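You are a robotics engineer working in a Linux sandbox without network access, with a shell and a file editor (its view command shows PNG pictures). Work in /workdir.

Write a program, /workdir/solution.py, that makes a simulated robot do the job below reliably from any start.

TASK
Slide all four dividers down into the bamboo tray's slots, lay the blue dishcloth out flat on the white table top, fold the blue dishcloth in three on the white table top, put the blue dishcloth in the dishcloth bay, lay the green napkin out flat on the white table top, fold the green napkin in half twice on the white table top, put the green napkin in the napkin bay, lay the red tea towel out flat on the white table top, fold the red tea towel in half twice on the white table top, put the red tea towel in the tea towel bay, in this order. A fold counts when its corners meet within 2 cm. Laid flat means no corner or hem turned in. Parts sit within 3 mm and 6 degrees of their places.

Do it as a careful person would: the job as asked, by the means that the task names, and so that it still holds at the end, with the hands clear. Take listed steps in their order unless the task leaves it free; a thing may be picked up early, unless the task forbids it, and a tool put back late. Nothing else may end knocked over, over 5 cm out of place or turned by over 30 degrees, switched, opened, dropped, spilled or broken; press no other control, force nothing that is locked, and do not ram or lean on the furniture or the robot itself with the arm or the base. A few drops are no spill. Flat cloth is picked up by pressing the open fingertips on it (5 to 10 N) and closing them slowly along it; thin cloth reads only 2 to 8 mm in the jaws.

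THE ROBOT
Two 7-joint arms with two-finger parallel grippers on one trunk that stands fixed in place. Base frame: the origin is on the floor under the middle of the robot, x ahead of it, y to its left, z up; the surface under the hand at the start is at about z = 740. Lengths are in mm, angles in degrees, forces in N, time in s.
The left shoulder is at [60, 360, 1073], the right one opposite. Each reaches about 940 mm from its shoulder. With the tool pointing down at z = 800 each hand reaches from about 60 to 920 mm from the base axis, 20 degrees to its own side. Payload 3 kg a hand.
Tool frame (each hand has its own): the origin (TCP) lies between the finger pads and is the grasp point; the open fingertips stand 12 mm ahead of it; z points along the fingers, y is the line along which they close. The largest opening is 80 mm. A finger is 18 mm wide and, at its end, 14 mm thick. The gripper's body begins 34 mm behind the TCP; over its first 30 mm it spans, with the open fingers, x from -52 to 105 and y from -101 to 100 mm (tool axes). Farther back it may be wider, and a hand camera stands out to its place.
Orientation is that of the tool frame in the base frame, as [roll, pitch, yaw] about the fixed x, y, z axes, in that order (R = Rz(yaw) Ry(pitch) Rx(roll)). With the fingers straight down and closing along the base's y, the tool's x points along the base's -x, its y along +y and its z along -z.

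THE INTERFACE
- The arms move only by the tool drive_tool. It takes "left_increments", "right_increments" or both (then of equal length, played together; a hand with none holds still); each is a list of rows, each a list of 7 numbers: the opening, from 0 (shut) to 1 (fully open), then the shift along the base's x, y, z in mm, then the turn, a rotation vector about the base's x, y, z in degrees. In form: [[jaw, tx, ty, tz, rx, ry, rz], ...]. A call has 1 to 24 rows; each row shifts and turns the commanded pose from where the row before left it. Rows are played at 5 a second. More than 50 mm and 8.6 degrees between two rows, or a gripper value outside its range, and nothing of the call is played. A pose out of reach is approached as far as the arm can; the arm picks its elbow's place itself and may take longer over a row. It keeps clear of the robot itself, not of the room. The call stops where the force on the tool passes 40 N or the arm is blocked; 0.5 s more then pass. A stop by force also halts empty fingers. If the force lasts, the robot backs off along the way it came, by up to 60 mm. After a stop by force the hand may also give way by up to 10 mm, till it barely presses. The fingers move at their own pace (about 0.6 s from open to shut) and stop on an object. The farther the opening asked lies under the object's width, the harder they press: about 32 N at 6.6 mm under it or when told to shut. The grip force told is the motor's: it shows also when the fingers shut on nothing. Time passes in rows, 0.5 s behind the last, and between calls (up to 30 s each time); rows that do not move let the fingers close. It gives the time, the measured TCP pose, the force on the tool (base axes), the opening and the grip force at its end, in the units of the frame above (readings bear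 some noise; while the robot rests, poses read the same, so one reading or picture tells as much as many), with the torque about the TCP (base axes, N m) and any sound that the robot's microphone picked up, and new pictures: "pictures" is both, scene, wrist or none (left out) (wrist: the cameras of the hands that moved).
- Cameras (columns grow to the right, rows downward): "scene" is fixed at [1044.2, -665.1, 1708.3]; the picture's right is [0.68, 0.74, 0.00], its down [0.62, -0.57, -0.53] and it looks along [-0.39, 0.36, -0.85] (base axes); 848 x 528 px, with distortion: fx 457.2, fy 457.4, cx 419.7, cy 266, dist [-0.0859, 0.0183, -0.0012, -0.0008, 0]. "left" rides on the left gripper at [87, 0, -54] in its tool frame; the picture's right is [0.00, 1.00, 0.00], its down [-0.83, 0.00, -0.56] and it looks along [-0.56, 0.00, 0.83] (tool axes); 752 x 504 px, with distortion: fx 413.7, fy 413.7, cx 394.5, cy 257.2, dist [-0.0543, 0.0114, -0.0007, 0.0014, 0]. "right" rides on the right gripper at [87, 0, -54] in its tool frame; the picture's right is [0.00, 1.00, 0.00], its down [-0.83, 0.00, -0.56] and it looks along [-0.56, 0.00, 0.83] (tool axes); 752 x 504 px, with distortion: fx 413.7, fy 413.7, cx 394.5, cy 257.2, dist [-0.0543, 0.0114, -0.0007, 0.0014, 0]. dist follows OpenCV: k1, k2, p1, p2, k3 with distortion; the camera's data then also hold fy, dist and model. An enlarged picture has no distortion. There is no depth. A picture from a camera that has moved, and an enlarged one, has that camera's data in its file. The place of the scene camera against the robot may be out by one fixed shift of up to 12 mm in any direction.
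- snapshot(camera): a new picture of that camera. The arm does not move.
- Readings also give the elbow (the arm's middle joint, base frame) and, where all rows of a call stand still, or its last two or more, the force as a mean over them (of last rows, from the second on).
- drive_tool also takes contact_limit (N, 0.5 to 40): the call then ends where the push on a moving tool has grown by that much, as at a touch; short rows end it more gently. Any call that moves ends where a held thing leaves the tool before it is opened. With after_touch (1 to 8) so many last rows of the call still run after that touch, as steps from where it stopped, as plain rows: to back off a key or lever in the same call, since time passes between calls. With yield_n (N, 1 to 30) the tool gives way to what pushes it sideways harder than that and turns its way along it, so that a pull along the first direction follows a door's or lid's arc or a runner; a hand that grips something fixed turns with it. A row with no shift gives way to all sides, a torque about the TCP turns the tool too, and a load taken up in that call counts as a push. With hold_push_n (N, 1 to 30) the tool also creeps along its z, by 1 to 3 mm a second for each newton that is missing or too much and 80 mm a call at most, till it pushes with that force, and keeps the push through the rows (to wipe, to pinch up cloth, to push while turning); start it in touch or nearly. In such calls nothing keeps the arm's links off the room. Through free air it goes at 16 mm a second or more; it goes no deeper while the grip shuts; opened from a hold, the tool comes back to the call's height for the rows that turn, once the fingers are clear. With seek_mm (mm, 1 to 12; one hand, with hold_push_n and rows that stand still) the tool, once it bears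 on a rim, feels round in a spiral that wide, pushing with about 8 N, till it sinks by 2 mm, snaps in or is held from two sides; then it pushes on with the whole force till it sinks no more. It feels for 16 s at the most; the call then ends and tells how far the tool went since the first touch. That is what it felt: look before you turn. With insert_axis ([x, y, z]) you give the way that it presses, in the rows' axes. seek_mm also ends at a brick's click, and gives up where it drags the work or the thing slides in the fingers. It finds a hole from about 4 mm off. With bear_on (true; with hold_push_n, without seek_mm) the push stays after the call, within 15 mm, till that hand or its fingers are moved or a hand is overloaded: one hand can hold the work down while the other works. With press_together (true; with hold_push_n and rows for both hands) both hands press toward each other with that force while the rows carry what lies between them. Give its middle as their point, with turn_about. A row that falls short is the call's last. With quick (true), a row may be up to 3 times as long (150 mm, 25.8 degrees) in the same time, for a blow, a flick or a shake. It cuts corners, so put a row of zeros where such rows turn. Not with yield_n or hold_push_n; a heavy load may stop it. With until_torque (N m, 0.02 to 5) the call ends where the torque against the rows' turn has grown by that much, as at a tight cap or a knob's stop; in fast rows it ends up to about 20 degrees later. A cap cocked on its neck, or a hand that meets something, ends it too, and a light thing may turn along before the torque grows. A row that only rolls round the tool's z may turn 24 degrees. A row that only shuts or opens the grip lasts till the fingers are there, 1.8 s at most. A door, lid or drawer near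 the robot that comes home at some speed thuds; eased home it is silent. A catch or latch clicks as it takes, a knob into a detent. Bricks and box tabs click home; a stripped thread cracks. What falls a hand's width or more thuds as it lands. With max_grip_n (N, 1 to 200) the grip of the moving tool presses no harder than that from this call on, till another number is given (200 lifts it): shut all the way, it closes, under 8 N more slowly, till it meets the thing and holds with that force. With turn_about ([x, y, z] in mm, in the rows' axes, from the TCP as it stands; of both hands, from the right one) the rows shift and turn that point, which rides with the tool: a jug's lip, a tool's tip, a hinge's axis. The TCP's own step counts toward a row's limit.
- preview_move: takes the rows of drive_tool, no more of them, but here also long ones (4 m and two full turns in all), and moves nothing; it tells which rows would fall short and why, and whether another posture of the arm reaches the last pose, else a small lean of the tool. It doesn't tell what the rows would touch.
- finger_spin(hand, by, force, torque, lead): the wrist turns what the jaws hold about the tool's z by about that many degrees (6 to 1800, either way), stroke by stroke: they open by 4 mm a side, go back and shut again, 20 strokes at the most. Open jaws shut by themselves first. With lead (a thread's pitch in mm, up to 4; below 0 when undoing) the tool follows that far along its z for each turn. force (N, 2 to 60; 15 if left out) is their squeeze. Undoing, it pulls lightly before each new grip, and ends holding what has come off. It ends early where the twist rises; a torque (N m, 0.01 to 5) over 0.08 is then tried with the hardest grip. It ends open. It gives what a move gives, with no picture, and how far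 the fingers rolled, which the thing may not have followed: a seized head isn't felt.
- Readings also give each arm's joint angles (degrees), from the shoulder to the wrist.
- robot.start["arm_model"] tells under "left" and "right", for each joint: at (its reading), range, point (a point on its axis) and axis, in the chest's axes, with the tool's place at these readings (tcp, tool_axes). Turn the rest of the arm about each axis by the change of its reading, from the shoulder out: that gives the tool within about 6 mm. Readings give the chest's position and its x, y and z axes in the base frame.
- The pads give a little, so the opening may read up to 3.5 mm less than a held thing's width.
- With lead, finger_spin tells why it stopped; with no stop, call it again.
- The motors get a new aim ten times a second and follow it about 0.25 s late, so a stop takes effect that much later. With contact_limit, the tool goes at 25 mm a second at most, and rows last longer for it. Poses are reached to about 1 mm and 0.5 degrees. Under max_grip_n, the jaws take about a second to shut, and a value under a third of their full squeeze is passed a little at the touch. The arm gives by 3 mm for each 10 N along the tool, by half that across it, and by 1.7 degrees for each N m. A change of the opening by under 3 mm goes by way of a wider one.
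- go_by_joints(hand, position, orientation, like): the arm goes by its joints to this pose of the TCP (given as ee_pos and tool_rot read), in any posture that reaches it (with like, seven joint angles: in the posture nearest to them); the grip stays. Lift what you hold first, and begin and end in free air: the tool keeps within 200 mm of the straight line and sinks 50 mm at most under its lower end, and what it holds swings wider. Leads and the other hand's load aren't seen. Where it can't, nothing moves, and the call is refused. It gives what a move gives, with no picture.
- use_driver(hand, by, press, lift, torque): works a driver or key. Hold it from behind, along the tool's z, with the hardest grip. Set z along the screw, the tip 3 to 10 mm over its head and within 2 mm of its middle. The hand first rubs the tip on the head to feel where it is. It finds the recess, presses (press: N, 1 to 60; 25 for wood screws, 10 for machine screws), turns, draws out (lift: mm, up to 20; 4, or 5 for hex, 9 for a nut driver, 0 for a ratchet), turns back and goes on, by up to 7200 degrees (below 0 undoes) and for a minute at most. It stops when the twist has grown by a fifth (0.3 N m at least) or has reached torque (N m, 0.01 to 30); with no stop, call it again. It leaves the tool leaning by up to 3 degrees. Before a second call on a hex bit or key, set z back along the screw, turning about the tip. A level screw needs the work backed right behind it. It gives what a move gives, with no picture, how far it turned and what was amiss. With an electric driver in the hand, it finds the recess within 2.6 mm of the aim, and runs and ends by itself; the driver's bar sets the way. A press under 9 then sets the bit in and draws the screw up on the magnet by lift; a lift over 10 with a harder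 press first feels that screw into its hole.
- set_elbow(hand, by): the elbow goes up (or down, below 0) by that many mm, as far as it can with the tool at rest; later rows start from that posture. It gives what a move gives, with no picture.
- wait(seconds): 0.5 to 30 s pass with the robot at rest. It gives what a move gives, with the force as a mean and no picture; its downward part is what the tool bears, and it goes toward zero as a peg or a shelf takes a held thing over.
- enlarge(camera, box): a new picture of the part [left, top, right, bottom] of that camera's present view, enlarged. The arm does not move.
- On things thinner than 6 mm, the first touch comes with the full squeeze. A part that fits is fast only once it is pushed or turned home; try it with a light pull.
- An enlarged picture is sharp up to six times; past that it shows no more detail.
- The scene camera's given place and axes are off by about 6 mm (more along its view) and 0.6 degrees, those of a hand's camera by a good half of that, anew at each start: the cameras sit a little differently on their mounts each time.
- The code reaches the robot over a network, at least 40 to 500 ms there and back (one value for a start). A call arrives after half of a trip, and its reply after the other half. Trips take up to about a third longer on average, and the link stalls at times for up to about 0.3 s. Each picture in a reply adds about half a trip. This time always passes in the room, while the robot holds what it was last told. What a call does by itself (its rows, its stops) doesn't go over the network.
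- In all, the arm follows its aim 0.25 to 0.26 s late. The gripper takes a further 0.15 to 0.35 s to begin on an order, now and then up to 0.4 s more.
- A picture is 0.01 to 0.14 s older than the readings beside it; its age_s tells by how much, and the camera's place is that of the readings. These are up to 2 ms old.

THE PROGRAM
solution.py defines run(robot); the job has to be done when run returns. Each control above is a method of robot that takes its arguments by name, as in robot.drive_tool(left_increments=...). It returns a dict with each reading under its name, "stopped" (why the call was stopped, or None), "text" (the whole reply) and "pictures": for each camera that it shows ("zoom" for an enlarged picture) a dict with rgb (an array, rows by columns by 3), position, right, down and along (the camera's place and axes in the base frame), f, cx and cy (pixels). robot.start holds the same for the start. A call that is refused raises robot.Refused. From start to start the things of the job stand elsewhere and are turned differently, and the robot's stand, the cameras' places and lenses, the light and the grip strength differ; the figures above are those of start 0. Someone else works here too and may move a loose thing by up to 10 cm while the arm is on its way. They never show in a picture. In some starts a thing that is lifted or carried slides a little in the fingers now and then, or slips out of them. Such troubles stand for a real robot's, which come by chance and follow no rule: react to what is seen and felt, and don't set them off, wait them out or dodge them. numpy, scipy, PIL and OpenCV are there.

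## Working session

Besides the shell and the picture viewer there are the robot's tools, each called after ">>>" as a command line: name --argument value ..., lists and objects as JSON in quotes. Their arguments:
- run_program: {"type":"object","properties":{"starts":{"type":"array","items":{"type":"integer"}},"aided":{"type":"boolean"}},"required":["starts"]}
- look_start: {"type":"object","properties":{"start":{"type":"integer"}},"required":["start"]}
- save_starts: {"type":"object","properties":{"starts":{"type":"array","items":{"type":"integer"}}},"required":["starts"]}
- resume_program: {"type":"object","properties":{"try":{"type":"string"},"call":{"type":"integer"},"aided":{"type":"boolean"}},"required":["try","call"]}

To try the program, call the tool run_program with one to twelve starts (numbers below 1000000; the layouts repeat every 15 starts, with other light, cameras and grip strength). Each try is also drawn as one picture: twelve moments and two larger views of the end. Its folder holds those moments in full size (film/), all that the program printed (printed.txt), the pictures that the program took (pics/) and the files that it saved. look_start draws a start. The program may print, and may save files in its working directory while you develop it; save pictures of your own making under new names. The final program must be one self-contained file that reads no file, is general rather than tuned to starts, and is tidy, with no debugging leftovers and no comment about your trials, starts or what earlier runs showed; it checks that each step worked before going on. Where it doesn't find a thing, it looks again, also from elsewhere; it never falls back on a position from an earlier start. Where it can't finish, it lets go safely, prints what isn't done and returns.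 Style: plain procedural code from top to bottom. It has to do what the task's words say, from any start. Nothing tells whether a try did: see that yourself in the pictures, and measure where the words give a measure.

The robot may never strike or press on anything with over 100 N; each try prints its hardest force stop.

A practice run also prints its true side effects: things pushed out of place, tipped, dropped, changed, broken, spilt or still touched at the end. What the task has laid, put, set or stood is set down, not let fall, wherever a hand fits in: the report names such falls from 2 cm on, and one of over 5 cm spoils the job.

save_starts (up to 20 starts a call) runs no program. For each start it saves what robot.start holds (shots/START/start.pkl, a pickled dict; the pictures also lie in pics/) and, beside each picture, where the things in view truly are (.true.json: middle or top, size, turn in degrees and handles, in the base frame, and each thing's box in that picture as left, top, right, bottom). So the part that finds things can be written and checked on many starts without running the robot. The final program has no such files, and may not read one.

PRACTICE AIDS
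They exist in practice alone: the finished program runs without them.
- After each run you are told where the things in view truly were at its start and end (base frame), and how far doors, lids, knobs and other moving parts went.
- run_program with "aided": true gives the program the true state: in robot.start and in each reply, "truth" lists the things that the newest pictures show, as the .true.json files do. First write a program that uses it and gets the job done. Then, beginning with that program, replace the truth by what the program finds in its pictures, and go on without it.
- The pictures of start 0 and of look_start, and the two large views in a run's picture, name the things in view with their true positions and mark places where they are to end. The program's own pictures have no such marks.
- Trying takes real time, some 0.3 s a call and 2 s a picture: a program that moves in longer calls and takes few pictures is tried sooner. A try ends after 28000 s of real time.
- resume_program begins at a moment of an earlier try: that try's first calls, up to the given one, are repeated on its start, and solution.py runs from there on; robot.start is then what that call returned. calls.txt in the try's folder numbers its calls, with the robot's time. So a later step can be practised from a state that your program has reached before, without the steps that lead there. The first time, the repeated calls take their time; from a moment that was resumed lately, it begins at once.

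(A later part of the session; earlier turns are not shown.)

>>> run_program --starts '[84,85,86,87,88,89,90,91,92,93,94,95]' --aided true

```text
start 84: the program ran to its end; ended at 289 s after 95 calls; force stops 1, the hardest at 40 N; side effects: none; picture: runs/027_start84/film.png
truly, at the start (base frame, mm): tray divider middle [658.0, -6.0, 760.0], turned 97.0 degrees; tray divider middle [600.0, -85.0, 760.0], turned -89.0 degrees; tray divider middle [865.0, -127.0, 760.0], turned 106.0 degrees; tray divider middle [730.0, -85.0, 760.0], turned -93.0 degrees; blue dishcloth middle [555.0, 194.0, 754.0]; white table top top [820.0, -100.0, 740.0], turned -90.0 degrees; dishcloth bay top [575.0, -455.0, 745.0], turned -90.0 degrees; green napkin middle [791.0, 194.0, 757.0]; napkin bay top [725.0, -455.0, 745.0], turned -90.0 degrees; red tea towel middle [705.0, 430.0, 760.0]; tea towel bay top [902.0, -455.0, 745.0], turned -90.0 degrees; bamboo drawer tray middle [752.0, -455.0, 763.0], turned -90.0 degrees
truly, at the end (base frame, mm): tray divider middle [595.0, -688.0, 746.0], turned 5.0 degrees; tray divider middle [569.0, -627.0, 761.0], turned 179.0 degrees; tray divider middle [579.0, -662.0, 755.0], turned 2.0 degrees; tray divider middle [575.0, -780.0, 746.0], turned -170.0 degrees; blue dishcloth middle [800.0, -496.0, 768.0]; white table top top [820.0, -100.0, 740.0], turned -90.0 degrees; dishcloth bay top [575.0, -455.0, 745.0], turned -90.0 degrees; green napkin middle [633.0, 6.0, 741.0]; napkin bay top [725.0, -455.0, 745.0], turned -90.0 degrees; red tea towel middle [705.0, 430.0, 760.0]; tea towel bay top [902.0, -455.0, 745.0], turned -90.0 degrees

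start 85: the program ran to its end; ended at 276 s after 100 calls; force stops 0; side effects: none; picture: runs/027_start85/film.png
truly, at the start (base frame, mm): tray divider middle [531.0, -115.0, 760.0], turned 73.0 degrees; tray divider middle [626.0, -103.0, 760.0], turned -93.0 degrees; tray divider middle [681.0, -104.0, 760.0], turned -89.0 degrees; tray divider middle [745.0, -119.0, 760.0], turned 98.0 degrees; blue dishcloth middle [570.0, 202.0, 756.0]; white table top top [820.0, -100.0, 740.0], turned -90.0 degrees; dishcloth bay top [575.0, -455.0, 745.0], turned -90.0 degrees; green napkin middle [803.0, 169.0, 753.0]; napkin bay top [725.0, -455.0, 745.0], turned -90.0 degrees; red tea towel middle [734.0, 408.0, 758.0]; tea towel bay top [902.0, -455.0, 745.0], turned -90.0 degrees; bamboo drawer tray middle [752.0, -455.0, 763.0], turned -90.0 degrees
truly, at the end (base frame, mm): tray divider middle [562.0, -690.0, 746.0], turned 2.0 degrees; tray divider middle [565.0, -642.0, 746.0], turned 179.0 degrees; tray divider middle [574.0, -655.0, 772.0], turned 180.0 degrees; tray divider middle [586.0, -676.0, 772.0], turned -1.0 degrees; blue dishcloth middle [809.0, -506.0, 765.0]; white table top top [820.0, -100.0, 740.0], turned -90.0 degrees; dishcloth bay top [575.0, -455.0, 745.0], turned -90.0 degrees; green napkin middle [799.0, -191.0, 758.0]; napkin bay top [725.0, -455.0, 745.0], turned -90.0 degrees; red tea towel middle [734.0, 408.0, 758.0]; tea towel bay top [902.0, -455.0, 745.0], turned -90.0 degrees

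start 86: the program ran to its end; ended at 337 s after 108 calls; force stops 4, the hardest at 40 N; side effects: none; picture: runs/027_start86/film.png
truly, at the start (base frame, mm): tray divider middle [757.0, -124.0, 760.0], turned -69.0 degrees; tray divider middle [559.0, -124.0, 760.0], turned 106.0 degrees; tray divider middle [675.0, -110.0, 760.0], turned -90.0 degrees; tray divider middle [643.0, -96.0, 760.0], turned -91.0 degrees; blue dishcloth middle [570.0, 202.0, 756.0]; white table top top [820.0, -100.0, 740.0], turned -90.0 degrees; dishcloth bay top [575.0, -455.0, 745.0], turned -90.0 degrees; green napkin middle [791.0, 194.0, 757.0]; napkin bay top [725.0, -455.0, 745.0], turned -90.0 degrees; red tea towel middle [743.0, 432.0, 761.0]; tea towel bay top [902.0, -455.0, 745.0], turned -90.0 degrees
truly, at the end (base frame, mm): tray divider middle [553.0, -654.0, 758.0], turned 180.0 degrees; tray divider middle [573.0, -695.0, 746.0], turned -5.0 degrees; tray divider middle [732.0, -115.0, 746.0], turned -92.0 degrees; tray divider middle [578.0, -647.0, 746.0], turned 176.0 degrees; blue dishcloth middle [811.0, -505.0, 770.0]; white table top top [820.0, -100.0, 740.0], turned -90.0 degrees; dishcloth bay top [576.0, -455.0, 745.0], turned -90.0 degrees; green napkin middle [969.0, 210.0, 756.0]; napkin bay top [726.0, -455.0, 745.0], turned -90.0 degrees; red tea towel middle [788.0, 28.0, 748.0]; tea towel bay top [902.0, -455.0, 745.0], turned -90.0 degrees; bamboo drawer tray middle [752.0, -455.0, 763.0], turned -90.0 degrees

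start 87: the program ran to its end; ended at 314 s after 112 calls; force stops 0; side effects: none; picture: runs/027_start87/film.png
truly, at the start (base frame, mm): tray divider middle [561.0, -186.0, 760.0], turned -83.0 degrees; tray divider middle [617.0, -148.0, 760.0], turned -91.0 degrees; tray divider middle [664.0, -155.0, 760.0], turned -95.0 degrees; tray divider middle [851.0, -221.0, 760.0], turned -108.0 degrees; blue dishcloth middle [554.0, 93.0, 755.0]; white table top top [820.0, -200.0, 740.0], turned -90.0 degrees; dishcloth bay top [575.0, -555.0, 745.0], turned -90.0 degrees; green napkin middle [811.0, 87.0, 756.0]; napkin bay top [725.0, -555.0, 745.0], turned -90.0 degrees; red tea towel middle [661.0, 354.0, 760.0]; tea towel bay top [902.0, -555.0, 745.0], turned -90.0 degrees
truly, at the end (base frame, mm): tray divider middle [562.0, -766.0, 754.0], turned -177.0 degrees; tray divider middle [581.0, -738.0, 754.0], turned -178.0 degrees; tray divider middle [578.0, -792.0, 746.0], turned -177.0 degrees; tray divider middle [576.0, -733.0, 765.0], turned 180.0 degrees; blue dishcloth middle [801.0, -601.0, 767.0]; white table top top [820.0, -200.0, 740.0], turned -90.0 degrees; dishcloth bay top [575.0, -554.0, 745.0], turned -90.0 degrees; green napkin middle [954.0, 128.0, 757.0]; napkin bay top [725.0, -554.0, 745.0], turned -90.0 degrees; red tea towel middle [755.0, -17.0, 750.0]; tea towel bay top [902.0, -555.0, 745.0], turned -90.0 degrees

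start 88: the program ran to its end; ended at 307 s after 102 calls; force stops 7, the hardest at 40 N; side effects: none; picture: runs/027_start88/film.png
truly, at the start (base frame, mm): tray divider middle [510.0, -120.0, 760.0], turned -90.0 degrees; tray divider middle [598.0, -109.0, 760.0], turned 68.0 degrees; tray divider middle [475.0, -126.0, 760.0], turned -92.0 degrees; tray divider middle [700.0, -131.0, 760.0], turned -91.0 degrees; blue dishcloth middle [585.0, 197.0, 755.0]; white table top top [820.0, -100.0, 740.0], turned -90.0 degrees; dishcloth bay top [575.0, -455.0, 745.0], turned -90.0 degrees; green napkin middle [835.0, 185.0, 758.0]; napkin bay top [725.0, -455.0, 745.0], turned -90.0 degrees; red tea towel middle [695.0, 436.0, 759.0]; tea towel bay top [902.0, -455.0, 745.0], turned -90.0 degrees; bamboo drawer tray middle [752.0, -455.0, 763.0], turned -90.0 degrees
truly, at the end (base frame, mm): tray divider middle [531.0, -124.0, 746.0], turned -90.0 degrees; tray divider middle [572.0, -655.0, 760.0], turned -1.0 degrees; tray divider middle [483.0, -124.0, 746.0], turned -88.0 degrees; tray divider middle [584.0, -686.0, 746.0], turned -180.0 degrees; blue dishcloth middle [807.0, -503.0, 766.0]; white table top top [820.0, -100.0, 740.0], turned -90.0 degrees; dishcloth bay top [575.0, -455.0, 745.0], turned -90.0 degrees; green napkin middle [728.0, -86.0, 752.0]; napkin bay top [725.0, -455.0, 745.0], turned -90.0 degrees; red tea towel middle [695.0, 436.0, 759.0]; tea towel bay top [902.0, -455.0, 745.0], turned -90.0 degrees

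start 89: the program ran to its end; ended at 195 s after 73 calls; force stops 3, the hardest at 40 N; side effects: none; picture: runs/027_start89/film.png
truly, at the start (base frame, mm): tray divider middle [502.0, -123.0, 760.0], turned -88.0 degrees; tray divider middle [639.0, -80.0, 760.0], turned -67.0 degrees; tray divider middle [867.0, -73.0, 760.0], turned -89.0 degrees; tray divider middle [770.0, -101.0, 760.0], turned -83.0 degrees; blue dishcloth middle [570.0, 202.0, 756.0]; white table top top [820.0, -100.0, 740.0], turned -90.0 degrees; dishcloth bay top [575.0, -455.0, 745.0], turned -90.0 degrees; green napkin middle [816.0, 187.0, 756.0]; napkin bay top [725.0, -455.0, 745.0], turned -90.0 degrees; red tea towel middle [675.0, 426.0, 759.0]; tea towel bay top [902.0, -455.0, 745.0], turned -90.0 degrees; bamboo drawer tray middle [752.0, -455.0, 763.0], turned -90.0 degrees
truly, at the end (base frame, mm): tray divider middle [563.0, -691.0, 746.0], turned 179.0 degrees; tray divider middle [569.0, -641.0, 746.0], turned -179.0 degrees; tray divider middle [576.0, -652.0, 766.0], turned 179.0 degrees; tray divider middle [585.0, -680.0, 758.0], turned 179.0 degrees; blue dishcloth middle [683.0, -112.0, 751.0]; white table top top [820.0, -100.0, 740.0], turned -90.0 degrees; dishcloth bay top [576.0, -455.0, 745.0], turned -90.0 degrees; green napkin middle [913.0, 523.0, 764.0]; napkin bay top [726.0, -455.0, 745.0], turned -90.0 degrees; red tea towel middle [675.0, 426.0, 759.0]; tea towel bay top [902.0, -455.0, 745.0], turned -90.0 degrees

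start 90: the program ran to its end; ended at 247 s after 93 calls; force stops 3, the hardest at 40 N; side effects: none; picture: runs/027_start90/film.png
truly, at the start (base frame, mm): tray divider middle [514.0, -163.0, 760.0], turned -85.0 degrees; tray divider middle [582.0, -229.0, 760.0], turned -83.0 degrees; tray divider middle [654.0, -225.0, 760.0], turned -91.0 degrees; tray divider middle [829.0, -235.0, 760.0], turned 128.0 degrees; blue dishcloth middle [560.0, 104.0, 755.0]; white table top top [820.0, -200.0, 740.0], turned -90.0 degrees; dishcloth bay top [575.0, -555.0, 745.0], turned -90.0 degrees; green napkin middle [815.0, 99.0, 756.0]; napkin bay top [725.0, -555.0, 745.0], turned -90.0 degrees; red tea towel middle [696.0, 326.0, 766.0]; tea towel bay top [902.0, -555.0, 745.0], turned -90.0 degrees
truly, at the end (base frame, mm): tray divider middle [563.0, -752.0, 760.0], turned 180.0 degrees; tray divider middle [566.0, -793.0, 746.0], turned -177.0 degrees; tray divider middle [576.0, -787.0, 758.0], turned 180.0 degrees; tray divider middle [590.0, -753.0, 801.0], turned 0.0 degrees; blue dishcloth middle [796.0, -609.0, 766.0]; white table top top [820.0, -200.0, 740.0], turned -90.0 degrees; dishcloth bay top [575.0, -555.0, 745.0], turned -90.0 degrees; green napkin middle [677.0, -98.0, 751.0]; napkin bay top [725.0, -555.0, 745.0], turned -90.0 degrees; red tea towel middle [696.0, 326.0, 766.0]; tea towel bay top [902.0, -555.0, 745.0], turned -90.0 degrees

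start 91: the program ran to its end; ended at 298 s after 95 calls; force stops 0; side effects: none; picture: runs/027_start91/film.png
truly, at the start (base frame, mm): tray divider middle [525.0, -196.0, 760.0], turned 85.0 degrees; tray divider middle [595.0, -228.0, 760.0], turned -86.0 degrees; tray divider middle [659.0, -128.0, 760.0], turned -90.0 degrees; tray divider middle [874.0, -220.0, 760.0], turned 86.0 degrees; blue dishcloth middle [569.0, 85.0, 755.0]; white table top top [820.0, -200.0, 740.0], turned -90.0 degrees; dishcloth bay top [575.0, -555.0, 745.0], turned -90.0 degrees; green napkin middle [833.0, 88.0, 758.0]; napkin bay top [725.0, -555.0, 745.0], turned -90.0 degrees; red tea towel middle [669.0, 342.0, 758.0]; tea towel bay top [902.0, -555.0, 745.0], turned -90.0 degrees
truly, at the end (base frame, mm): tray divider middle [555.0, -744.0, 746.0], turned 1.0 degrees; tray divider middle [581.0, -736.0, 758.0], turned 180.0 degrees; tray divider middle [581.0, -748.0, 784.0], turned 179.0 degrees; tray divider middle [593.0, -790.0, 746.0], turned -1.0 degrees; blue dishcloth middle [809.0, -604.0, 770.0]; white table top top [820.0, -200.0, 740.0], turned -90.0 degrees; dishcloth bay top [576.0, -554.0, 745.0], turned -90.0 degrees; green napkin middle [630.0, 19.0, 741.0]; napkin bay top [726.0, -555.0, 745.0], turned -90.0 degrees; red tea towel middle [669.0, 342.0, 758.0]; tea towel bay top [902.0, -555.0, 745.0], turned -90.0 degrees

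start 92: the program ran to its end; ended at 300 s after 102 calls; force stops 0; side effects: none; picture: runs/027_start92/film.png
truly, at the start (base frame, mm): tray divider middle [552.0, -233.0, 760.0], turned -100.0 degrees; tray divider middle [643.0, -226.0, 760.0], turned -91.0 degrees; tray divider middle [706.0, -232.0, 760.0], turned -77.0 degrees; tray divider middle [844.0, -189.0, 760.0], turned 68.0 degrees; blue dishcloth middle [557.0, 93.0, 754.0]; white table top top [820.0, -200.0, 740.0], turned -90.0 degrees; dishcloth bay top [575.0, -555.0, 745.0], turned -90.0 degrees; green napkin middle [814.0, 87.0, 755.0]; napkin bay top [725.0, -555.0, 745.0], turned -90.0 degrees; red tea towel middle [684.0, 306.0, 759.0]; tea towel bay top [902.0, -555.0, 745.0], turned -90.0 degrees
truly, at the end (base frame, mm): tray divider middle [562.0, -776.0, 760.0], turned 179.0 degrees; tray divider middle [570.0, -746.0, 746.0], turned 177.0 degrees; tray divider middle [580.0, -743.0, 758.0], turned -178.0 degrees; tray divider middle [590.0, -740.0, 770.0], turned 0.0 degrees; blue dishcloth middle [805.0, -600.0, 768.0]; white table top top [820.0, -200.0, 740.0], turned -90.0 degrees; dishcloth bay top [576.0, -555.0, 745.0], turned -90.0 degrees; green napkin middle [929.0, 118.0, 755.0]; napkin bay top [726.0, -555.0, 745.0], turned -90.0 degrees; red tea towel middle [653.0, 0.0, 742.0]; tea towel bay top [902.0, -555.0, 745.0], turned -90.0 degrees

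start 93: the program ran to its end; ended at 301 s after 108 calls; force stops 2, the hardest at 40 N; side effects: wl divider2 on the floor; picture: runs/027_start93/film.png
truly, at the start (base frame, mm): tray divider middle [541.0, -120.0, 760.0], turned -78.0 degrees; tray divider middle [614.0, -92.0, 760.0], turned -92.0 degrees; tray divider middle [669.0, -19.0, 760.0], turned 87.0 degrees; tray divider middle [838.0, -93.0, 760.0], turned -64.0 degrees; blue dishcloth middle [570.0, 202.0, 756.0]; white table top top [820.0, -100.0, 740.0], turned -90.0 degrees; dishcloth bay top [575.0, -455.0, 745.0], turned -90.0 degrees; green napkin middle [791.0, 194.0, 757.0]; napkin bay top [725.0, -455.0, 745.0], turned -90.0 degrees; red tea towel middle [697.0, 456.0, 760.0]; tea towel bay top [902.0, -455.0, 745.0], turned -90.0 degrees; bamboo drawer tray middle [752.0, -455.0, 763.0], turned -90.0 degrees
truly, at the end (base frame, mm): tray divider middle [560.0, -651.0, 760.0], turned 178.0 degrees; tray divider middle [576.0, -684.0, 746.0], turned 178.0 degrees; tray divider middle [50.0, -825.0, 6.0], turned 130.0 degrees; tray divider middle [584.0, -689.0, 758.0], turned 178.0 degrees; blue dishcloth middle [803.0, -496.0, 767.0]; white table top top [820.0, -100.0, 740.0], turned -90.0 degrees; dishcloth bay top [575.0, -455.0, 745.0], turned -90.0 degrees; green napkin middle [987.0, 241.0, 753.0]; napkin bay top [725.0, -455.0, 745.0], turned -90.0 degrees; red tea towel middle [618.0, 170.0, 750.0]; tea towel bay top [902.0, -455.0, 745.0], turned -90.0 degrees; bamboo drawer tray middle [752.0, -455.0, 763.0], turned -90.0 degrees

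start 94: the program ran to its end; ended at 295 s after 98 calls; force stops 1, the hardest at 40 N; side effects: none; picture: runs/027_start94/film.png
truly, at the start (base frame, mm): tray divider middle [543.0, -125.0, 760.0], turned 101.0 degrees; tray divider middle [653.0, -8.0, 760.0], turned -85.0 degrees; tray divider middle [880.0, -132.0, 760.0], turned 75.0 degrees; tray divider middle [764.0, -117.0, 760.0], turned -99.0 degrees; blue dishcloth middle [558.0, 220.0, 754.0]; white table top top [820.0, -100.0, 740.0], turned -90.0 degrees; dishcloth bay top [575.0, -455.0, 745.0], turned -90.0 degrees; green napkin middle [827.0, 188.0, 755.0]; napkin bay top [725.0, -455.0, 745.0], turned -90.0 degrees; red tea towel middle [676.0, 466.0, 760.0]; tea towel bay top [902.0, -455.0, 745.0], turned -90.0 degrees
truly, at the end (base frame, mm): tray divider middle [565.0, -642.0, 746.0], turned 0.0 degrees; tray divider middle [565.0, -713.0, 746.0], turned -178.0 degrees; tray divider middle [579.0, -654.0, 772.0], turned 0.0 degrees; tray divider middle [592.0, -683.0, 754.0], turned -180.0 degrees; blue dishcloth middle [801.0, -511.0, 769.0]; white table top top [820.0, -100.0, 740.0], turned -90.0 degrees; dishcloth bay top [576.0, -455.0, 745.0], turned -90.0 degrees; green napkin middle [965.0, 234.0, 757.0]; napkin bay top [726.0, -455.0, 745.0], turned -90.0 degrees; red tea towel middle [652.0, -11.0, 749.0]; tea towel bay top [902.0, -455.0, 745.0], turned -90.0 degrees

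start 95: the program ran to its end; ended at 211 s after 73 calls; force stops 2, the hardest at 40 N; side effects: none; picture: runs/027_start95/film.png
truly, at the start (base frame, mm): tray divider middle [511.0, -106.0, 760.0], turned -91.0 degrees; tray divider middle [818.0, -99.0, 760.0], turned 80.0 degrees; tray divider middle [674.0, -126.0, 760.0], turned -80.0 degrees; tray divider middle [758.0, -97.0, 760.0], turned -88.0 degrees; blue dishcloth middle [561.0, 207.0, 754.0]; white table top top [820.0, -100.0, 740.0], turned -90.0 degrees; dishcloth bay top [575.0, -455.0, 745.0], turned -90.0 degrees; green napkin middle [839.0, 221.0, 756.0]; napkin bay top [725.0, -455.0, 745.0], turned -90.0 degrees; red tea towel middle [704.0, 440.0, 760.0]; tea towel bay top [902.0, -455.0, 745.0], turned -90.0 degrees; bamboo drawer tray middle [752.0, -455.0, 763.0], turned -90.0 degrees
truly, at the end (base frame, mm): tray divider middle [550.0, -683.0, 746.0], turned 178.0 degrees; tray divider middle [574.0, -691.0, 758.0], turned -4.0 degrees; tray divider middle [581.0, -640.0, 746.0], turned 178.0 degrees; tray divider middle [587.0, -637.0, 758.0], turned 177.0 degrees; blue dishcloth middle [675.0, -102.0, 753.0]; white table top top [820.0, -100.0, 740.0], turned -90.0 degrees; dishcloth bay top [576.0, -455.0, 745.0], turned -90.0 degrees; green napkin middle [909.0, 525.0, 756.0]; napkin bay top [726.0, -455.0, 745.0], turned -90.0 degrees; red tea towel middle [704.0, 440.0, 760.0]; tea towel bay top [902.0, -455.0, 745.0], turned -90.0 degrees
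```

```bash
cd /workdir; for d in runs/027_*; do echo "== $d"; grep -E "bite|round|fold|moved|later|retry" $d/notes.txt | cut -c1-130 | sed 's/^\[[0-9]*\] //'; tail -3 $d/printed.txt; done
```

```text
== runs/027_start84
green napkin bite 0 69.3
round 0 72.9 hang share 0.32 [145.61 219.2  145.61 219.2 ] [55.13 73.11]
round 1 90.4 hang share 0.343 [168.53 296.61 157.4   78.19] [23.76 52.87]
round 2 108.2 hang share 0.364 [190.25 284.96  71.1  154.55] [21.42 44.77]
round 3 142.6 lay share 0.617 [244.77 234.25 301.58 119.98] [36.68 76.54]
round 4 174.2 lay share 0.701 [174.24 208.25 250.89 242.07] [17.51 24.7 ]
round 5 202.7 draw share 0.839 [217.2  254.47 213.85 231.78] [ 8.52 12.32]
round 6 218.7 wait share 0.993 [249.5  254.14 255.64 241.93] [17.01 22.57]
round 7 234.1 lay* share 0.994 [249.45 254.66 255.83 241.08] [16.32 22.16]
round 8 269.8 draw share 0.917 [242.37 240.83 222.45 257.42] [ 8.41 12.39]
round 9 288.2 wait share 1.011 [252.54 246.8  250.16 257.99] [5.68 8.12]
== runs/027_start85
green napkin bite 2.05 65.4
round 0 69.0 hang share 0.362 [129.93 305.25 242.52  48.63] [47.42 42.75]
round 1 91.6 lay* share 0.696 [238.19 248.51 238.19 248.51] [71.02 99.61]
round 2 118.2 lay share 0.429 [250.67 175.66 250.67 175.66] [ 87.2  124.12]
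round 3 148.3 lay share 0.446 [238.78  85.55 215.01 193.22] [20.91 43.9 ]
round 4 177.8 hang share 0.259 [208.36  50.24 170.95 134.03] [31.23 25.72]
round 5 203.8 lay share 0.383 [210.72 194.   210.72 194.  ] [67.21 89.44]
round 6 228.2 hang share 0.291 [144.14 130.39 236.52 104.28] [38.03 17.89]
round 7 251.0 hang share 0.566 [149.47 221.44 179.65 287.43] [26.98 43.46]
round 8 276.4 hang share 0.406 [157.88 184.72 174.54 167.8 ] [27.01 26.95]
== runs/027_start86
red tea towel bite 0 103.7
round 0 107.5 hang share 0.227 [146.64 170.99  93.58 239.71] [23.33 26.12]
round 1 138.2 lay share 0.381 [149.38  94.71 259.88 391.01] [43.07 43.23]
round 2 169.0 hang share 0.371 [189.64 346.51 189.64 346.51] [ 90.49 126.28]
round 3 193.8 lay share 0.395 [145.17 189.79 385.48 185.05] [27.08 46.55]
round 4 216.8 hang share 0.409 [159.72 177.56 380.65 189.68] [33.75 41.02]
round 5 242.5 hang share 0.539 [352.63 135.66 403.3  176.46] [28.13 51.13]
round 6 273.8 hang share 0.492 [212.98 193.52 494.95 210.07] [26.99 67.6 ]
round 7 304.1 lay share 0.447 [261.45 114.66 200.58 380.33] [35.58 88.68]
round 8 337.0 hang share 0.678 [226.89 253.82 247.45 315.51] [30.45 47.59]
== runs/027_start87
red tea towel bite 2.2 84.8
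round 0 88.2 hang share 0.192 [103.03 277.15 108.91 172.58] [21.46 30.5 ]
round 1 114.6 lay share 0.436 [211.95 152.57 209.26 465.58] [17.67 45.43]
round 2 150.9 lay share 0.403 [293.38 214.21 220.68 106.25] [29.06 26.37]
round 3 190.4 hang share 0.355 [301.05 116.16 226.89 168.47] [26.93 30.8 ]
round 4 217.0 lay share 0.354 [298.23 115.39 237.12 164.07] [24.88 29.27]
round 5 248.7 lay share 0.363 [161.74 352.86 198.57 148.79] [44.77 18.21]
round 6 284.5 lay share 0.489 [259.8  255.34 259.8  255.34] [ 87.34 123.74]
round 7 313.3 lay share 0.49 [240.16 333.71 240.16 333.71] [115.1  148.61]
== runs/027_start88
green napkin bite 2.05 92.2
round 0 95.9 hang share 0.322 [ 88.02 189.36 208.88 114.58] [29.78 22.87]
round 1 121.3 lay share 0.645 [240.16 205.76 183.06 264.09] [26.58 40.74]
round 2 153.3 lay share 0.396 [128.15 224.67 169.09 170.54] [18.77 27.67]
round 3 192.3 hang share 0.321 [211.01 126.45 205.08  71.17] [16.21 16.99]
round 4 219.9 lay share 0.377 [240.15 129.08 196.74 111.79] [27.69 18.25]
round 5 250.6 lay share 0.246 [202.84 107.39 173.37  68.44] [22.73 31.25]
round 6 278.0 lay share 0.565 [192.38 208.23 221.61 152.49] [15.12 23.79]
round 7 306.3 lay share 0.313 [110.06 252.6   74.93 236.84] [21.12 27.48]
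== runs/027_start89
blue dishcloth bite 0 63.8
round 0 66.5 lay share 0.45 [223.19 209.18 149.82 118.11] [21.88 18.89]
round 1 94.8 lay share 0.379 [161.35 280.85 161.35 280.85] [ 79.89 112.45]
round 2 123.1 draw share 0.842 [207.49 250.39 216.59 246.15] [6.57 5.27]
round 3 135.7 flat share 0.995 [250.86 250.95 249.41 247.7 ] [3.62 5.39]
fold3 159.8 area 22340 [ 84.85 256.17  87.6  269.79] [7.12 9.48]
moved 185.0 area 23153 [ 86.96 250.66 112.16 232.58] [15.45 19.66]
later 194.9 area 23283 [ 87.18 251.31 112.51 233.82] [14.87 19.08]
== runs/027_start90
green napkin bite 0 73.0
round 0 77.3 hang share 0.254 [126.24 204.72 126.24 204.72] [61.8  66.66]
round 1 102.4 lay* share 0.897 [220.74 229.64 260.61 251.96] [19.28 22.63]
round 2 134.7 draw share 0.87 [230.99 256.02 222.43 225.84] [25.74  9.45]
round 3 151.2 flat share 1.01 [251.06 253.15 253.18 249.18] [4.41 4.85]
fold1 175.0 area 31995 [253.97 126.96 255.51 123.77] [4.83 4.42]
fold2 208.4 area 16889 [120.97 143.19 131.46 132.57] [14.48 17.88]
moved 236.5 area 17958 [ 89.37 170.9  149.68 191.13] [27.69 31.98]
later 246.9 area 18070 [ 86.54 171.56 149.04 193.1 ] [27.42 31.73]
== runs/027_start91
green napkin bite 2.05 84.1
round 0 88.0 hang share 0.275 [176.03 129.96  72.24 166.11] [31.83 23.37]
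round 1 120.7 hang share 0.275 [107.7  126.67 171.13 174.86] [22.33 29.96]
round 2 156.5 lay share 0.452 [173.86 198.06 123.88 270.52] [20.07 31.27]
round 3 185.3 lay share 0.538 [131.29 260.69 132.06 283.51] [32.33 39.32]
round 4 218.9 draw share 0.782 [224.07 252.93 164.32 255.37] [ 9.3  13.07]
round 5 236.1 lay* share 0.842 [243.19 255.11 172.66 256.24] [10.8   7.62]
round 6 266.7 draw share 0.872 [237.73 254.89 200.01 246.45] [18.72 12.3 ]
round 7 282.5 wait share 1.008 [256.31 260.25 246.38 244.84] [5.71 8.64]
round 8 297.5 lay* share 1.005 [255.55 259.89 246.03 244.71] [6.15 8.33]
== runs/027_start92
red tea towel bite 0 89.8
round 0 93.8 hang share 0.226 [176.15 195.63 176.15 195.63] [72.05 98.52]
round 1 124.1 hang share 0.39 [ 61.12 252.23 211.74 371.  ] [29.76 33.5 ]
round 2 143.7 hang share 0.389 [ 59.19 261.1  208.27 355.53] [31.61 21.67]
round 3 181.2 lay share 0.381 [336.61 168.98 376.16  96.18] [45.12 50.79]
round 4 223.1 lay share 0.491 [224.93 356.46 224.93 356.46] [101.02  99.99]
round 5 257.5 lay share 0.517 [243.32 379.01 243.32 379.01] [120.97 182.1 ]
round 6 287.0 draw share 0.908 [341.39 262.87 326.81 262.26] [6.29 9.07]
round 7 300.1 wait share 1.015 [369.6  259.82 374.87 265.73] [5.65 7.53]
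== runs/027_start93
red tea towel bite 2.2 73.0
round 0 76.4 hang share 0.193 [114.43 248.89  55.82 222.69] [15.71 23.29]
round 1 102.0 lay share 0.402 [303.08 182.41 286.14  72.24] [65.46 14.82]
round 2 136.8 lay share 0.78 [206.61 369.89 218.5  335.42] [19.05 12.69]
round 3 161.4 draw share 0.855 [226.97 353.72 224.4  379.17] [10.99 10.98]
round 4 176.0 lay* share 0.883 [225.78 367.74 229.3  378.67] [7.04 9.46]
round 5 213.2 hang share 0.778 [205.3  366.2  213.06 358.76] [19.81 27.52]
round 6 238.0 lay share 0.386 [120.16 277.42 168.77 479.13] [33.14 61.03]
round 7 267.4 lay share 0.542 [264.86 193.86 190.5  310.35] [20.34 38.68]
round 8 300.6 hang share 0.448 [397.   206.34 161.12 204.64] [20.82 55.02]
== runs/027_start94
red tea towel bite 2.2 80.9
round 0 84.5 hang share 0.184 [109.01 274.49  58.3  211.91] [19.65 26.87]
round 1 110.6 lay share 0.487 [184.38 189.85 210.74 437.02] [20.62 28.14]
round 2 140.9 lay share 0.51 [136.75 279.56 242.59 278.61] [26.21 15.17]
round 3 175.7 hang share 0.332 [296.12 165.45 296.12 165.45] [72.27 99.2 ]
round 4 203.1 lay share 0.587 [ 86.59 322.39 256.31 374.91] [28.36 31.71]
round 5 232.8 lay share 0.594 [237.64 424.78 237.64 424.78] [102.33 144.3 ]
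round 6 268.0 hang share 0.445 [297.44 278.79 189.7  220.14] [25.5  79.18]
round 7 294.3 lay share 0.519 [183.96 245.13 177.13 425.14] [16.61 36.95]
== runs/027_start95
blue dishcloth bite 0 67.4
round 0 69.9 lay share 0.468 [215.12 221.97 177.79  99.53] [20.65 21.54]
round 1 99.4 lay share 0.529 [239.4  238.86 239.4  238.86] [102.82 143.61]
round 2 130.2 draw share 0.874 [225.85 249.11 214.71 248.04] [4.85 3.97]
round 3 144.8 flat share 0.993 [250.52 249.76 249.01 247.73] [3.17 4.77]
fold3 170.3 area 22808 [ 94.48 253.05  84.06 257.96] [ 8.44 13.01]
moved 200.7 area 22502 [ 89.11 254.17 101.23 234.7 ] [15.23 18.25]
later 211.0 area 22656 [ 89.84 255.37 101.16 234.96] [15.22 18.51]
```

```bash
cd /workdir; ls; wc -l src/*.py exp5.py head.py dev.py; ls runs | tail -20
```

```text
__pycache__
crop.py
dev.py
exp.py
exp2.py
exp3.py
exp4.py
exp5.py
fake.py
fake2.py
fake3.py
head.py
last.sh
lib0.py
mont.py
old
old_f_handling.txt
pics
res1.py
res2.py
res3.py
res4.py
res5.py
res6.py
res7.py
rounds.py
runs
shots
show.sh
solution.py
src
start0
t1.py
t2.py
t3.py
t4.py
t5.py
t6.py
ti.sh
tmp
  186 src/a_motion.py
  111 src/b_camera.py
  238 src/c_wood.py
  332 src/d_dividers.py
  126 src/e_outline.py
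  337 src/f_handling.py
   90 src/g_flatten.py
   60 exp5.py
   79 head.py
  113 dev.py
 1672 total
019_start82
020_start82
021_start82
022_start82
023_start82
024_start82
025_start82
026_start82
027_start84
027_start85
027_start86
027_start87
027_start88
027_start89
027_start90
027_start91
027_start92
027_start93
027_start94
027_start95
```

```bash
cd /workdir; cat src/a_motion.py src/b_camera.py
```

```text
import math

import cv2
import numpy as np
from scipy import ndimage, optimize
from scipy.spatial.transform import Rotation

# Lengths are in mm, angles in degrees, forces in N; places are in the robot's base frame.
HANDS = ("left", "right")
DOWN = np.diag([-1.0, 1.0, -1.0])
UP = np.array([0.0, 0.0, 1.0])
SHOULDER = {"left": np.array([60.0, 360.0, 1073.0]), "right": np.array([60.0, -360.0, 1073.0])}
CAMERA_IN_TOOL = np.array([87.0, 0.0, -54.0])
CAMERA_PITCH = 34.3
FINGERTIP = 12.0
TABLE = 740.0

state = {}


# ---------------------------------------------------------------- geometry

def unit(v):
    return np.asarray(v, float) / max(np.linalg.norm(v), 1e-9)


def heading(angle):
    return np.array([math.cos(math.radians(angle)), math.sin(math.radians(angle)), 0.0])


def bearing(v):
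    return math.degrees(math.atan2(v[1], v[0]))


def wrap(angle, period=360.0):
    return (angle + period / 2) % period - period / 2


def turn(axis, angle):
    return Rotation.from_rotvec(unit(axis) * angle, degrees=True).as_matrix()


def at(p, z):
    return np.array([p[0], p[1], z], float)


def tool(yaw, lean=0.0, toward=0.0):
    """Fingers down, turned by yaw, their tips then swung by lean toward the given bearing."""
    return turn(heading(toward - 90), lean) @ turn(UP, yaw) @ DOWN


def reach_margin(hand, p, R):
    """How much farther the arm could stretch at this tool pose."""
    flange = np.asarray(p) - 207 * R[:, 2] - SHOULDER[hand]
    along = flange @ R[:, 2]
    return 700 - math.hypot(along, np.linalg.norm(flange - along * R[:, 2]) - 88)


# ---------------------------------------------------------------- motion

def position(hand):
    return np.array(state["reply"][hand + "_ee_pos"], float)


def orientation(hand):
    return Rotation.from_euler("xyz", state["reply"][hand + "_tool_rot"], degrees=True).as_matrix()


def opening(hand):
    return state["reply"][hand + "_grip_width"]


def aim(hand):
    return state["aim"][hand]


def take_reply(reply):
    """Keep the newest readings, and hold the tracked aim of each hand close to where it really is."""
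    state["reply"] = reply
    for hand in HANDS:
        p, R, jaw = aim(hand)
        miss = position(hand) - p
        twist = Rotation.from_matrix(orientation(hand) @ R.T).as_rotvec()
        gain = 1.0 if np.linalg.norm(miss) > 2.5 or np.linalg.norm(twist) > 0.02 else 0.3
        state["aim"][hand] = (p + gain * miss, Rotation.from_rotvec(gain * twist).as_matrix() @ R, jaw)
    return reply


def way(hand, p=None, R=None, jaw=None, speed=240.0, rows=1):
    """A waypoint of one hand; what is left out stays as it is. jaw is the opening in mm."""
    return {hand: (p, R, jaw), "speed": speed, "rows": rows}


def both(*ways):
    """Waypoints of different hands, to be reached together."""
    joined = {key: value for w in ways for key, value in w.items()}
    return {**joined, "speed": min(w["speed"] for w in ways), "rows": max(w["rows"] for w in ways)}


def yaw_and_swing(hand, R):
    """An orientation as a turn about the vertical, within the wrist's range, followed by a swing of the fingers."""
    quaternion = Rotation.from_matrix(R @ DOWN).as_quat()
    middle = 40.0 if hand == "right" else -40.0
    yaw = middle + wrap(2 * bearing(quaternion[[3, 2]]) - middle)
    return np.r_[yaw, Rotation.from_matrix(R @ tool(yaw).T).as_rotvec(degrees=True)]


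def go(*ways, pictures=None, tries=3, **options):
    """Drive through the waypoints in as few calls as possible; a plain move that falls short is taken up again."""
    hands = [h for h in HANDS if any(h in w for w in ways)]
    quick = any(w["speed"] > 250 for w in ways)
    now = dict(state["aim"])
    steps = []
    for w in ways:
        legs, count = {}, w["rows"]
        for h in hands:
            goal = [now[h][i] if v is None else v for i, v in enumerate(w.get(h, (None,) * 3))]
            legs[h] = [np.r_[p, yaw_and_swing(h, R), jaw] for p, R, jaw in (now[h], goal)]
            change = legs[h][1] - legs[h][0]
            count = max(count, math.ceil(np.linalg.norm(change[:3]) * 5 / w["speed"] - 1e-6),
                        math.ceil(1.1 * np.linalg.norm(change[3:7]) / (8.0 * max(1.0, w["speed"] / 250))))
        for k in range(count):
            rows = {}
            for h, (first, last) in legs.items():
                v = first + (last - first) * (k + 1) / count
                R = Rotation.from_rotvec(v[4:7], degrees=True).as_matrix() @ tool(v[3])
                spin = Rotation.from_matrix(R @ now[h][1].T).as_rotvec(degrees=True)
                rows[h] = [float(np.clip(v[7] / 80, 0, 1)), *map(float, v[:3] - now[h][0]), *map(float, spin)]
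                now[h] = (v[:3], R, v[7])
            steps.append((rows, dict(now)))
    for first in range(0, len(steps), 24):
        part = steps[first:first + 24]
        arguments = {h + "_increments": [rows[h] for rows, _ in part] for h in hands}
        if pictures and first + 24 >= len(steps):
            arguments["pictures"] = pictures
        state["aim"] = {**state["aim"], **{h: part[-1][1][h] for h in hands}}
        reply = take_reply(state["robot"].drive_tool(**arguments, **options, **({"quick": True} if quick else {})))
        if reply["stopped"]:
            break
        misses = [max(np.linalg.norm(position(h) - aims[h][0]) for h in hands) for _, aims in part]
        if misses[-1] > 15 and tries > 1 and not options:
            print("short", np.round(misses), tries)
            rest = steps[first + int(np.argmin(misses)):]
            return go(*[both(*[way(h, *aims[h]) for h in hands]) for _, aims in rest], pictures=pictures, tries=tries - 1)
    return reply


def begin(robot):
    state.update(robot=robot, reply=robot.start, aim={}, filled=[], mount={h: np.zeros(6) for h in HANDS})
    for hand in HANDS:
        shut = robot.start[hand + "_finger_force"] > 5
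        state["aim"][hand] = (position(hand), orientation(hand), 0.0 if shut else min(opening(hand), 80.0))


def camera_pose(p, yaw, tilt=0.0):
    """The tool pose that puts a hand's camera at p, looking down; tilt swings its view toward yaw."""
    R = tool(yaw, tilt - CAMERA_PITCH, yaw)
    return np.asarray(p, float) - R @ CAMERA_IN_TOOL, R


def park(hand):
    side = 1 if hand == "left" else -1
    return way(hand, [420, 470 * side, 1050], tool(0), speed=450)


def unwind(hand):
    """Bring an arm whose shoulder has wound itself round back to its plain posture; the hand has to be in free air."""
    if abs(state["reply"][hand + "_joint angles"][2]) > 60:
        print("unwind", hand, state["reply"][hand + "_joint angles"])
        try:
            take_reply(state["robot"].go_by_joints(hand=hand, position=[630, 340 if hand == "left" else -340, 1010],
                                                   orientation=[180, 0, 180], like=[0, 10, 0, 115, 0, 55, 0]))
        except state["robot"].Refused:
            pass


def viewpoint(hand, target, height, yaw, tilts=(0, 12, 24, 34)):
    """A tool pose in reach from which the camera has the target in view, as steeply as can be."""
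    inward = unit(at(SHOULDER[hand] - at(target, 0), 0))
    for shift in range(0, 600, 20):
        for tilt in tilts:
            eye = at(target, TABLE + height) - heading(yaw) * height * math.tan(math.radians(tilt)) * 0.85
            p, R = camera_pose(eye + shift * inward, yaw, tilt)
            if reach_margin(hand, p, R) > 8:
                return p, R
    return p, R


# ---------------------------------------------------------------- cameras

def project(cam, points):
    """Pixel coordinates of points of the base frame."""
    d = np.asarray(points, float) - cam["position"]
    depth = np.maximum(d @ cam["along"], 1.0)
    x, y = np.clip(d @ cam["right"] / depth, -1.4, 1.4), np.clip(d @ cam["down"] / depth, -1.4, 1.4)
    if cam.get("dist") is not None:
        k1, k2, p1, p2, k3 = cam["dist"]
        r2 = x * x + y * y
        gain = 1 + r2 * (k1 + r2 * (k2 + r2 * k3))
        x, y = (x * gain + 2 * p1 * x * y + p2 * (r2 + 2 * x * x),
                y * gain + p1 * (r2 + 2 * y * y) + 2 * p2 * x * y)
    return np.stack([cam["f"] * x + cam["cx"], cam.get("fy", cam["f"]) * y + cam["cy"]], -1)


def sample(image, pixels, outside=0):
    """Values of a picture at an array of pixel coordinates."""
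    pixels = np.asarray(pixels, np.float32)
    grid = pixels.reshape(-1, pixels.shape[-2], 2)
    values = cv2.remap(image, grid, None, cv2.INTER_LINEAR, borderValue=(outside,) * 3)
    return values.reshape(pixels.shape[:-1] + image.shape[2:])


def plane_grid(box, z, step=1.0):
    """Points of a level plane; rows run along x and columns along y."""
    xs, ys = np.meshgrid(np.arange(box[0], box[1], step), np.arange(box[2], box[3], step), indexing="ij")
    return np.stack([xs, ys, np.full_like(xs, z, dtype=float)], -1)


def remounted(cam, mount):
    """The camera shifted and turned in its own axes by three lengths and three angles."""
    axes = np.column_stack([cam["right"], cam["down"], cam["along"]])
    turned = axes @ Rotation.from_rotvec(mount[3:], degrees=True).as_matrix()
    return {**cam, "position": cam["position"] + axes @ mount[:3],
            "right": turned[:, 0], "down": turned[:, 1], "along": turned[:, 2]}


def finger_mask(cam, gap):
    """The pixels of a hand's camera that its own fingers may cover."""
    c, s = math.cos(math.radians(CAMERA_PITCH)), math.sin(math.radians(CAMERA_PITCH))
    own = {**cam, "position": CAMERA_IN_TOOL, "right": np.array([0.0, 1.0, 0.0]),
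           "down": np.array([-c, 0.0, -s]), "along": np.array([-s, 0.0, c])}
    mask = np.zeros(cam["rgb"].shape[:2], np.uint8)
    for side in (-1, 1):
        corners = [(x, side * (gap / 2 + y), z) for x in (-12, 12)
                   for y, z in ((-4, 14), (17, 14), (-4, -10), (18, -3), (4, -30), (38, -30))]
        cv2.fillConvexPoly(mask, cv2.convexHull(np.int32(project(own, corners))), 1)
    return mask > 0


def make_view(cam, gap):
    """A hand's picture with the table's colour taken as white, and the pixels that can be trusted."""
    valid = ~finger_mask(cam, gap)
    rgb = cam["rgb"].astype(np.float32) + 4
    spread = np.log(rgb.max(2) / rgb.min(2))
    light = rgb.mean(2)
    pale = valid & (spread < 0.33) & (light > 0.6 * np.percentile(light[valid], 90)) & (rgb.max(2) < 250)
    white = np.median(rgb[pale], 0) if pale.sum() > 2000 else np.full(3, np.percentile(light, 90))
    colour = (rgb / white).astype(np.float32)
    logs = np.log(cv2.GaussianBlur(colour, (0, 0), 0.7))
    return {**cam, "colour": colour, "logs": logs, "valid": valid.astype(np.float32)}


def view_of(hand):
    """The newest picture of a hand's camera, ready for measuring."""
    cam = remounted(state["reply"]["pictures"][hand], state["mount"][hand])
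    return make_view(cam, opening(hand))


def look(hand, target, height, yaw, *others, tilts=(0, 12, 24, 34)):
    """Bring a hand's camera over the target and take a picture; others are waypoints of the other hand."""
    go(both(way(hand, *viewpoint(hand, target, height, yaw, tilts), 80, speed=450), *others), pictures="wrist")
    return view_of(hand)


def seen(view, points):
    return sample(view["valid"], project(view, points)) > 0.99


def hue_and_depth(logs):
    """The hue (0 is red, 45 orange, 90 yellow) and the depth of a colour, whatever the light on it."""
    red, yellow = logs[..., 0] - logs[..., 1], logs[..., 1] - logs[..., 2]
    return np.degrees(np.arctan2(yellow, red)), np.hypot(red, yellow)


def is_bamboo(logs):
    hue, depth = hue_and_depth(logs)
    return (hue > 47) & (hue < 80) & (depth > 0.3)


def is_walnut(logs):
    hue, depth = hue_and_depth(logs)
    return (hue > 8) & (hue < 44) & (depth > 0.17)


def is_table(logs):
    return (np.ptp(logs, axis=-1) < 0.22) & (logs.mean(-1) > -1.1)


def table_map(views, box, z, step, test):
    """Per point of a level plane, the share of the pictures showing it in which it passes the test; nan if none does."""
    grid = plane_grid(box, z, step)
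    votes, count = 0.0, 0.0
    for view in views:
        pixels = project(view, grid)
        shown = sample(view["valid"], pixels) > 0.99
        votes, count = votes + shown * test(sample(view["logs"], pixels)), count + shown
    return np.where(count > 0, votes / np.maximum(count, 1), np.nan)
```

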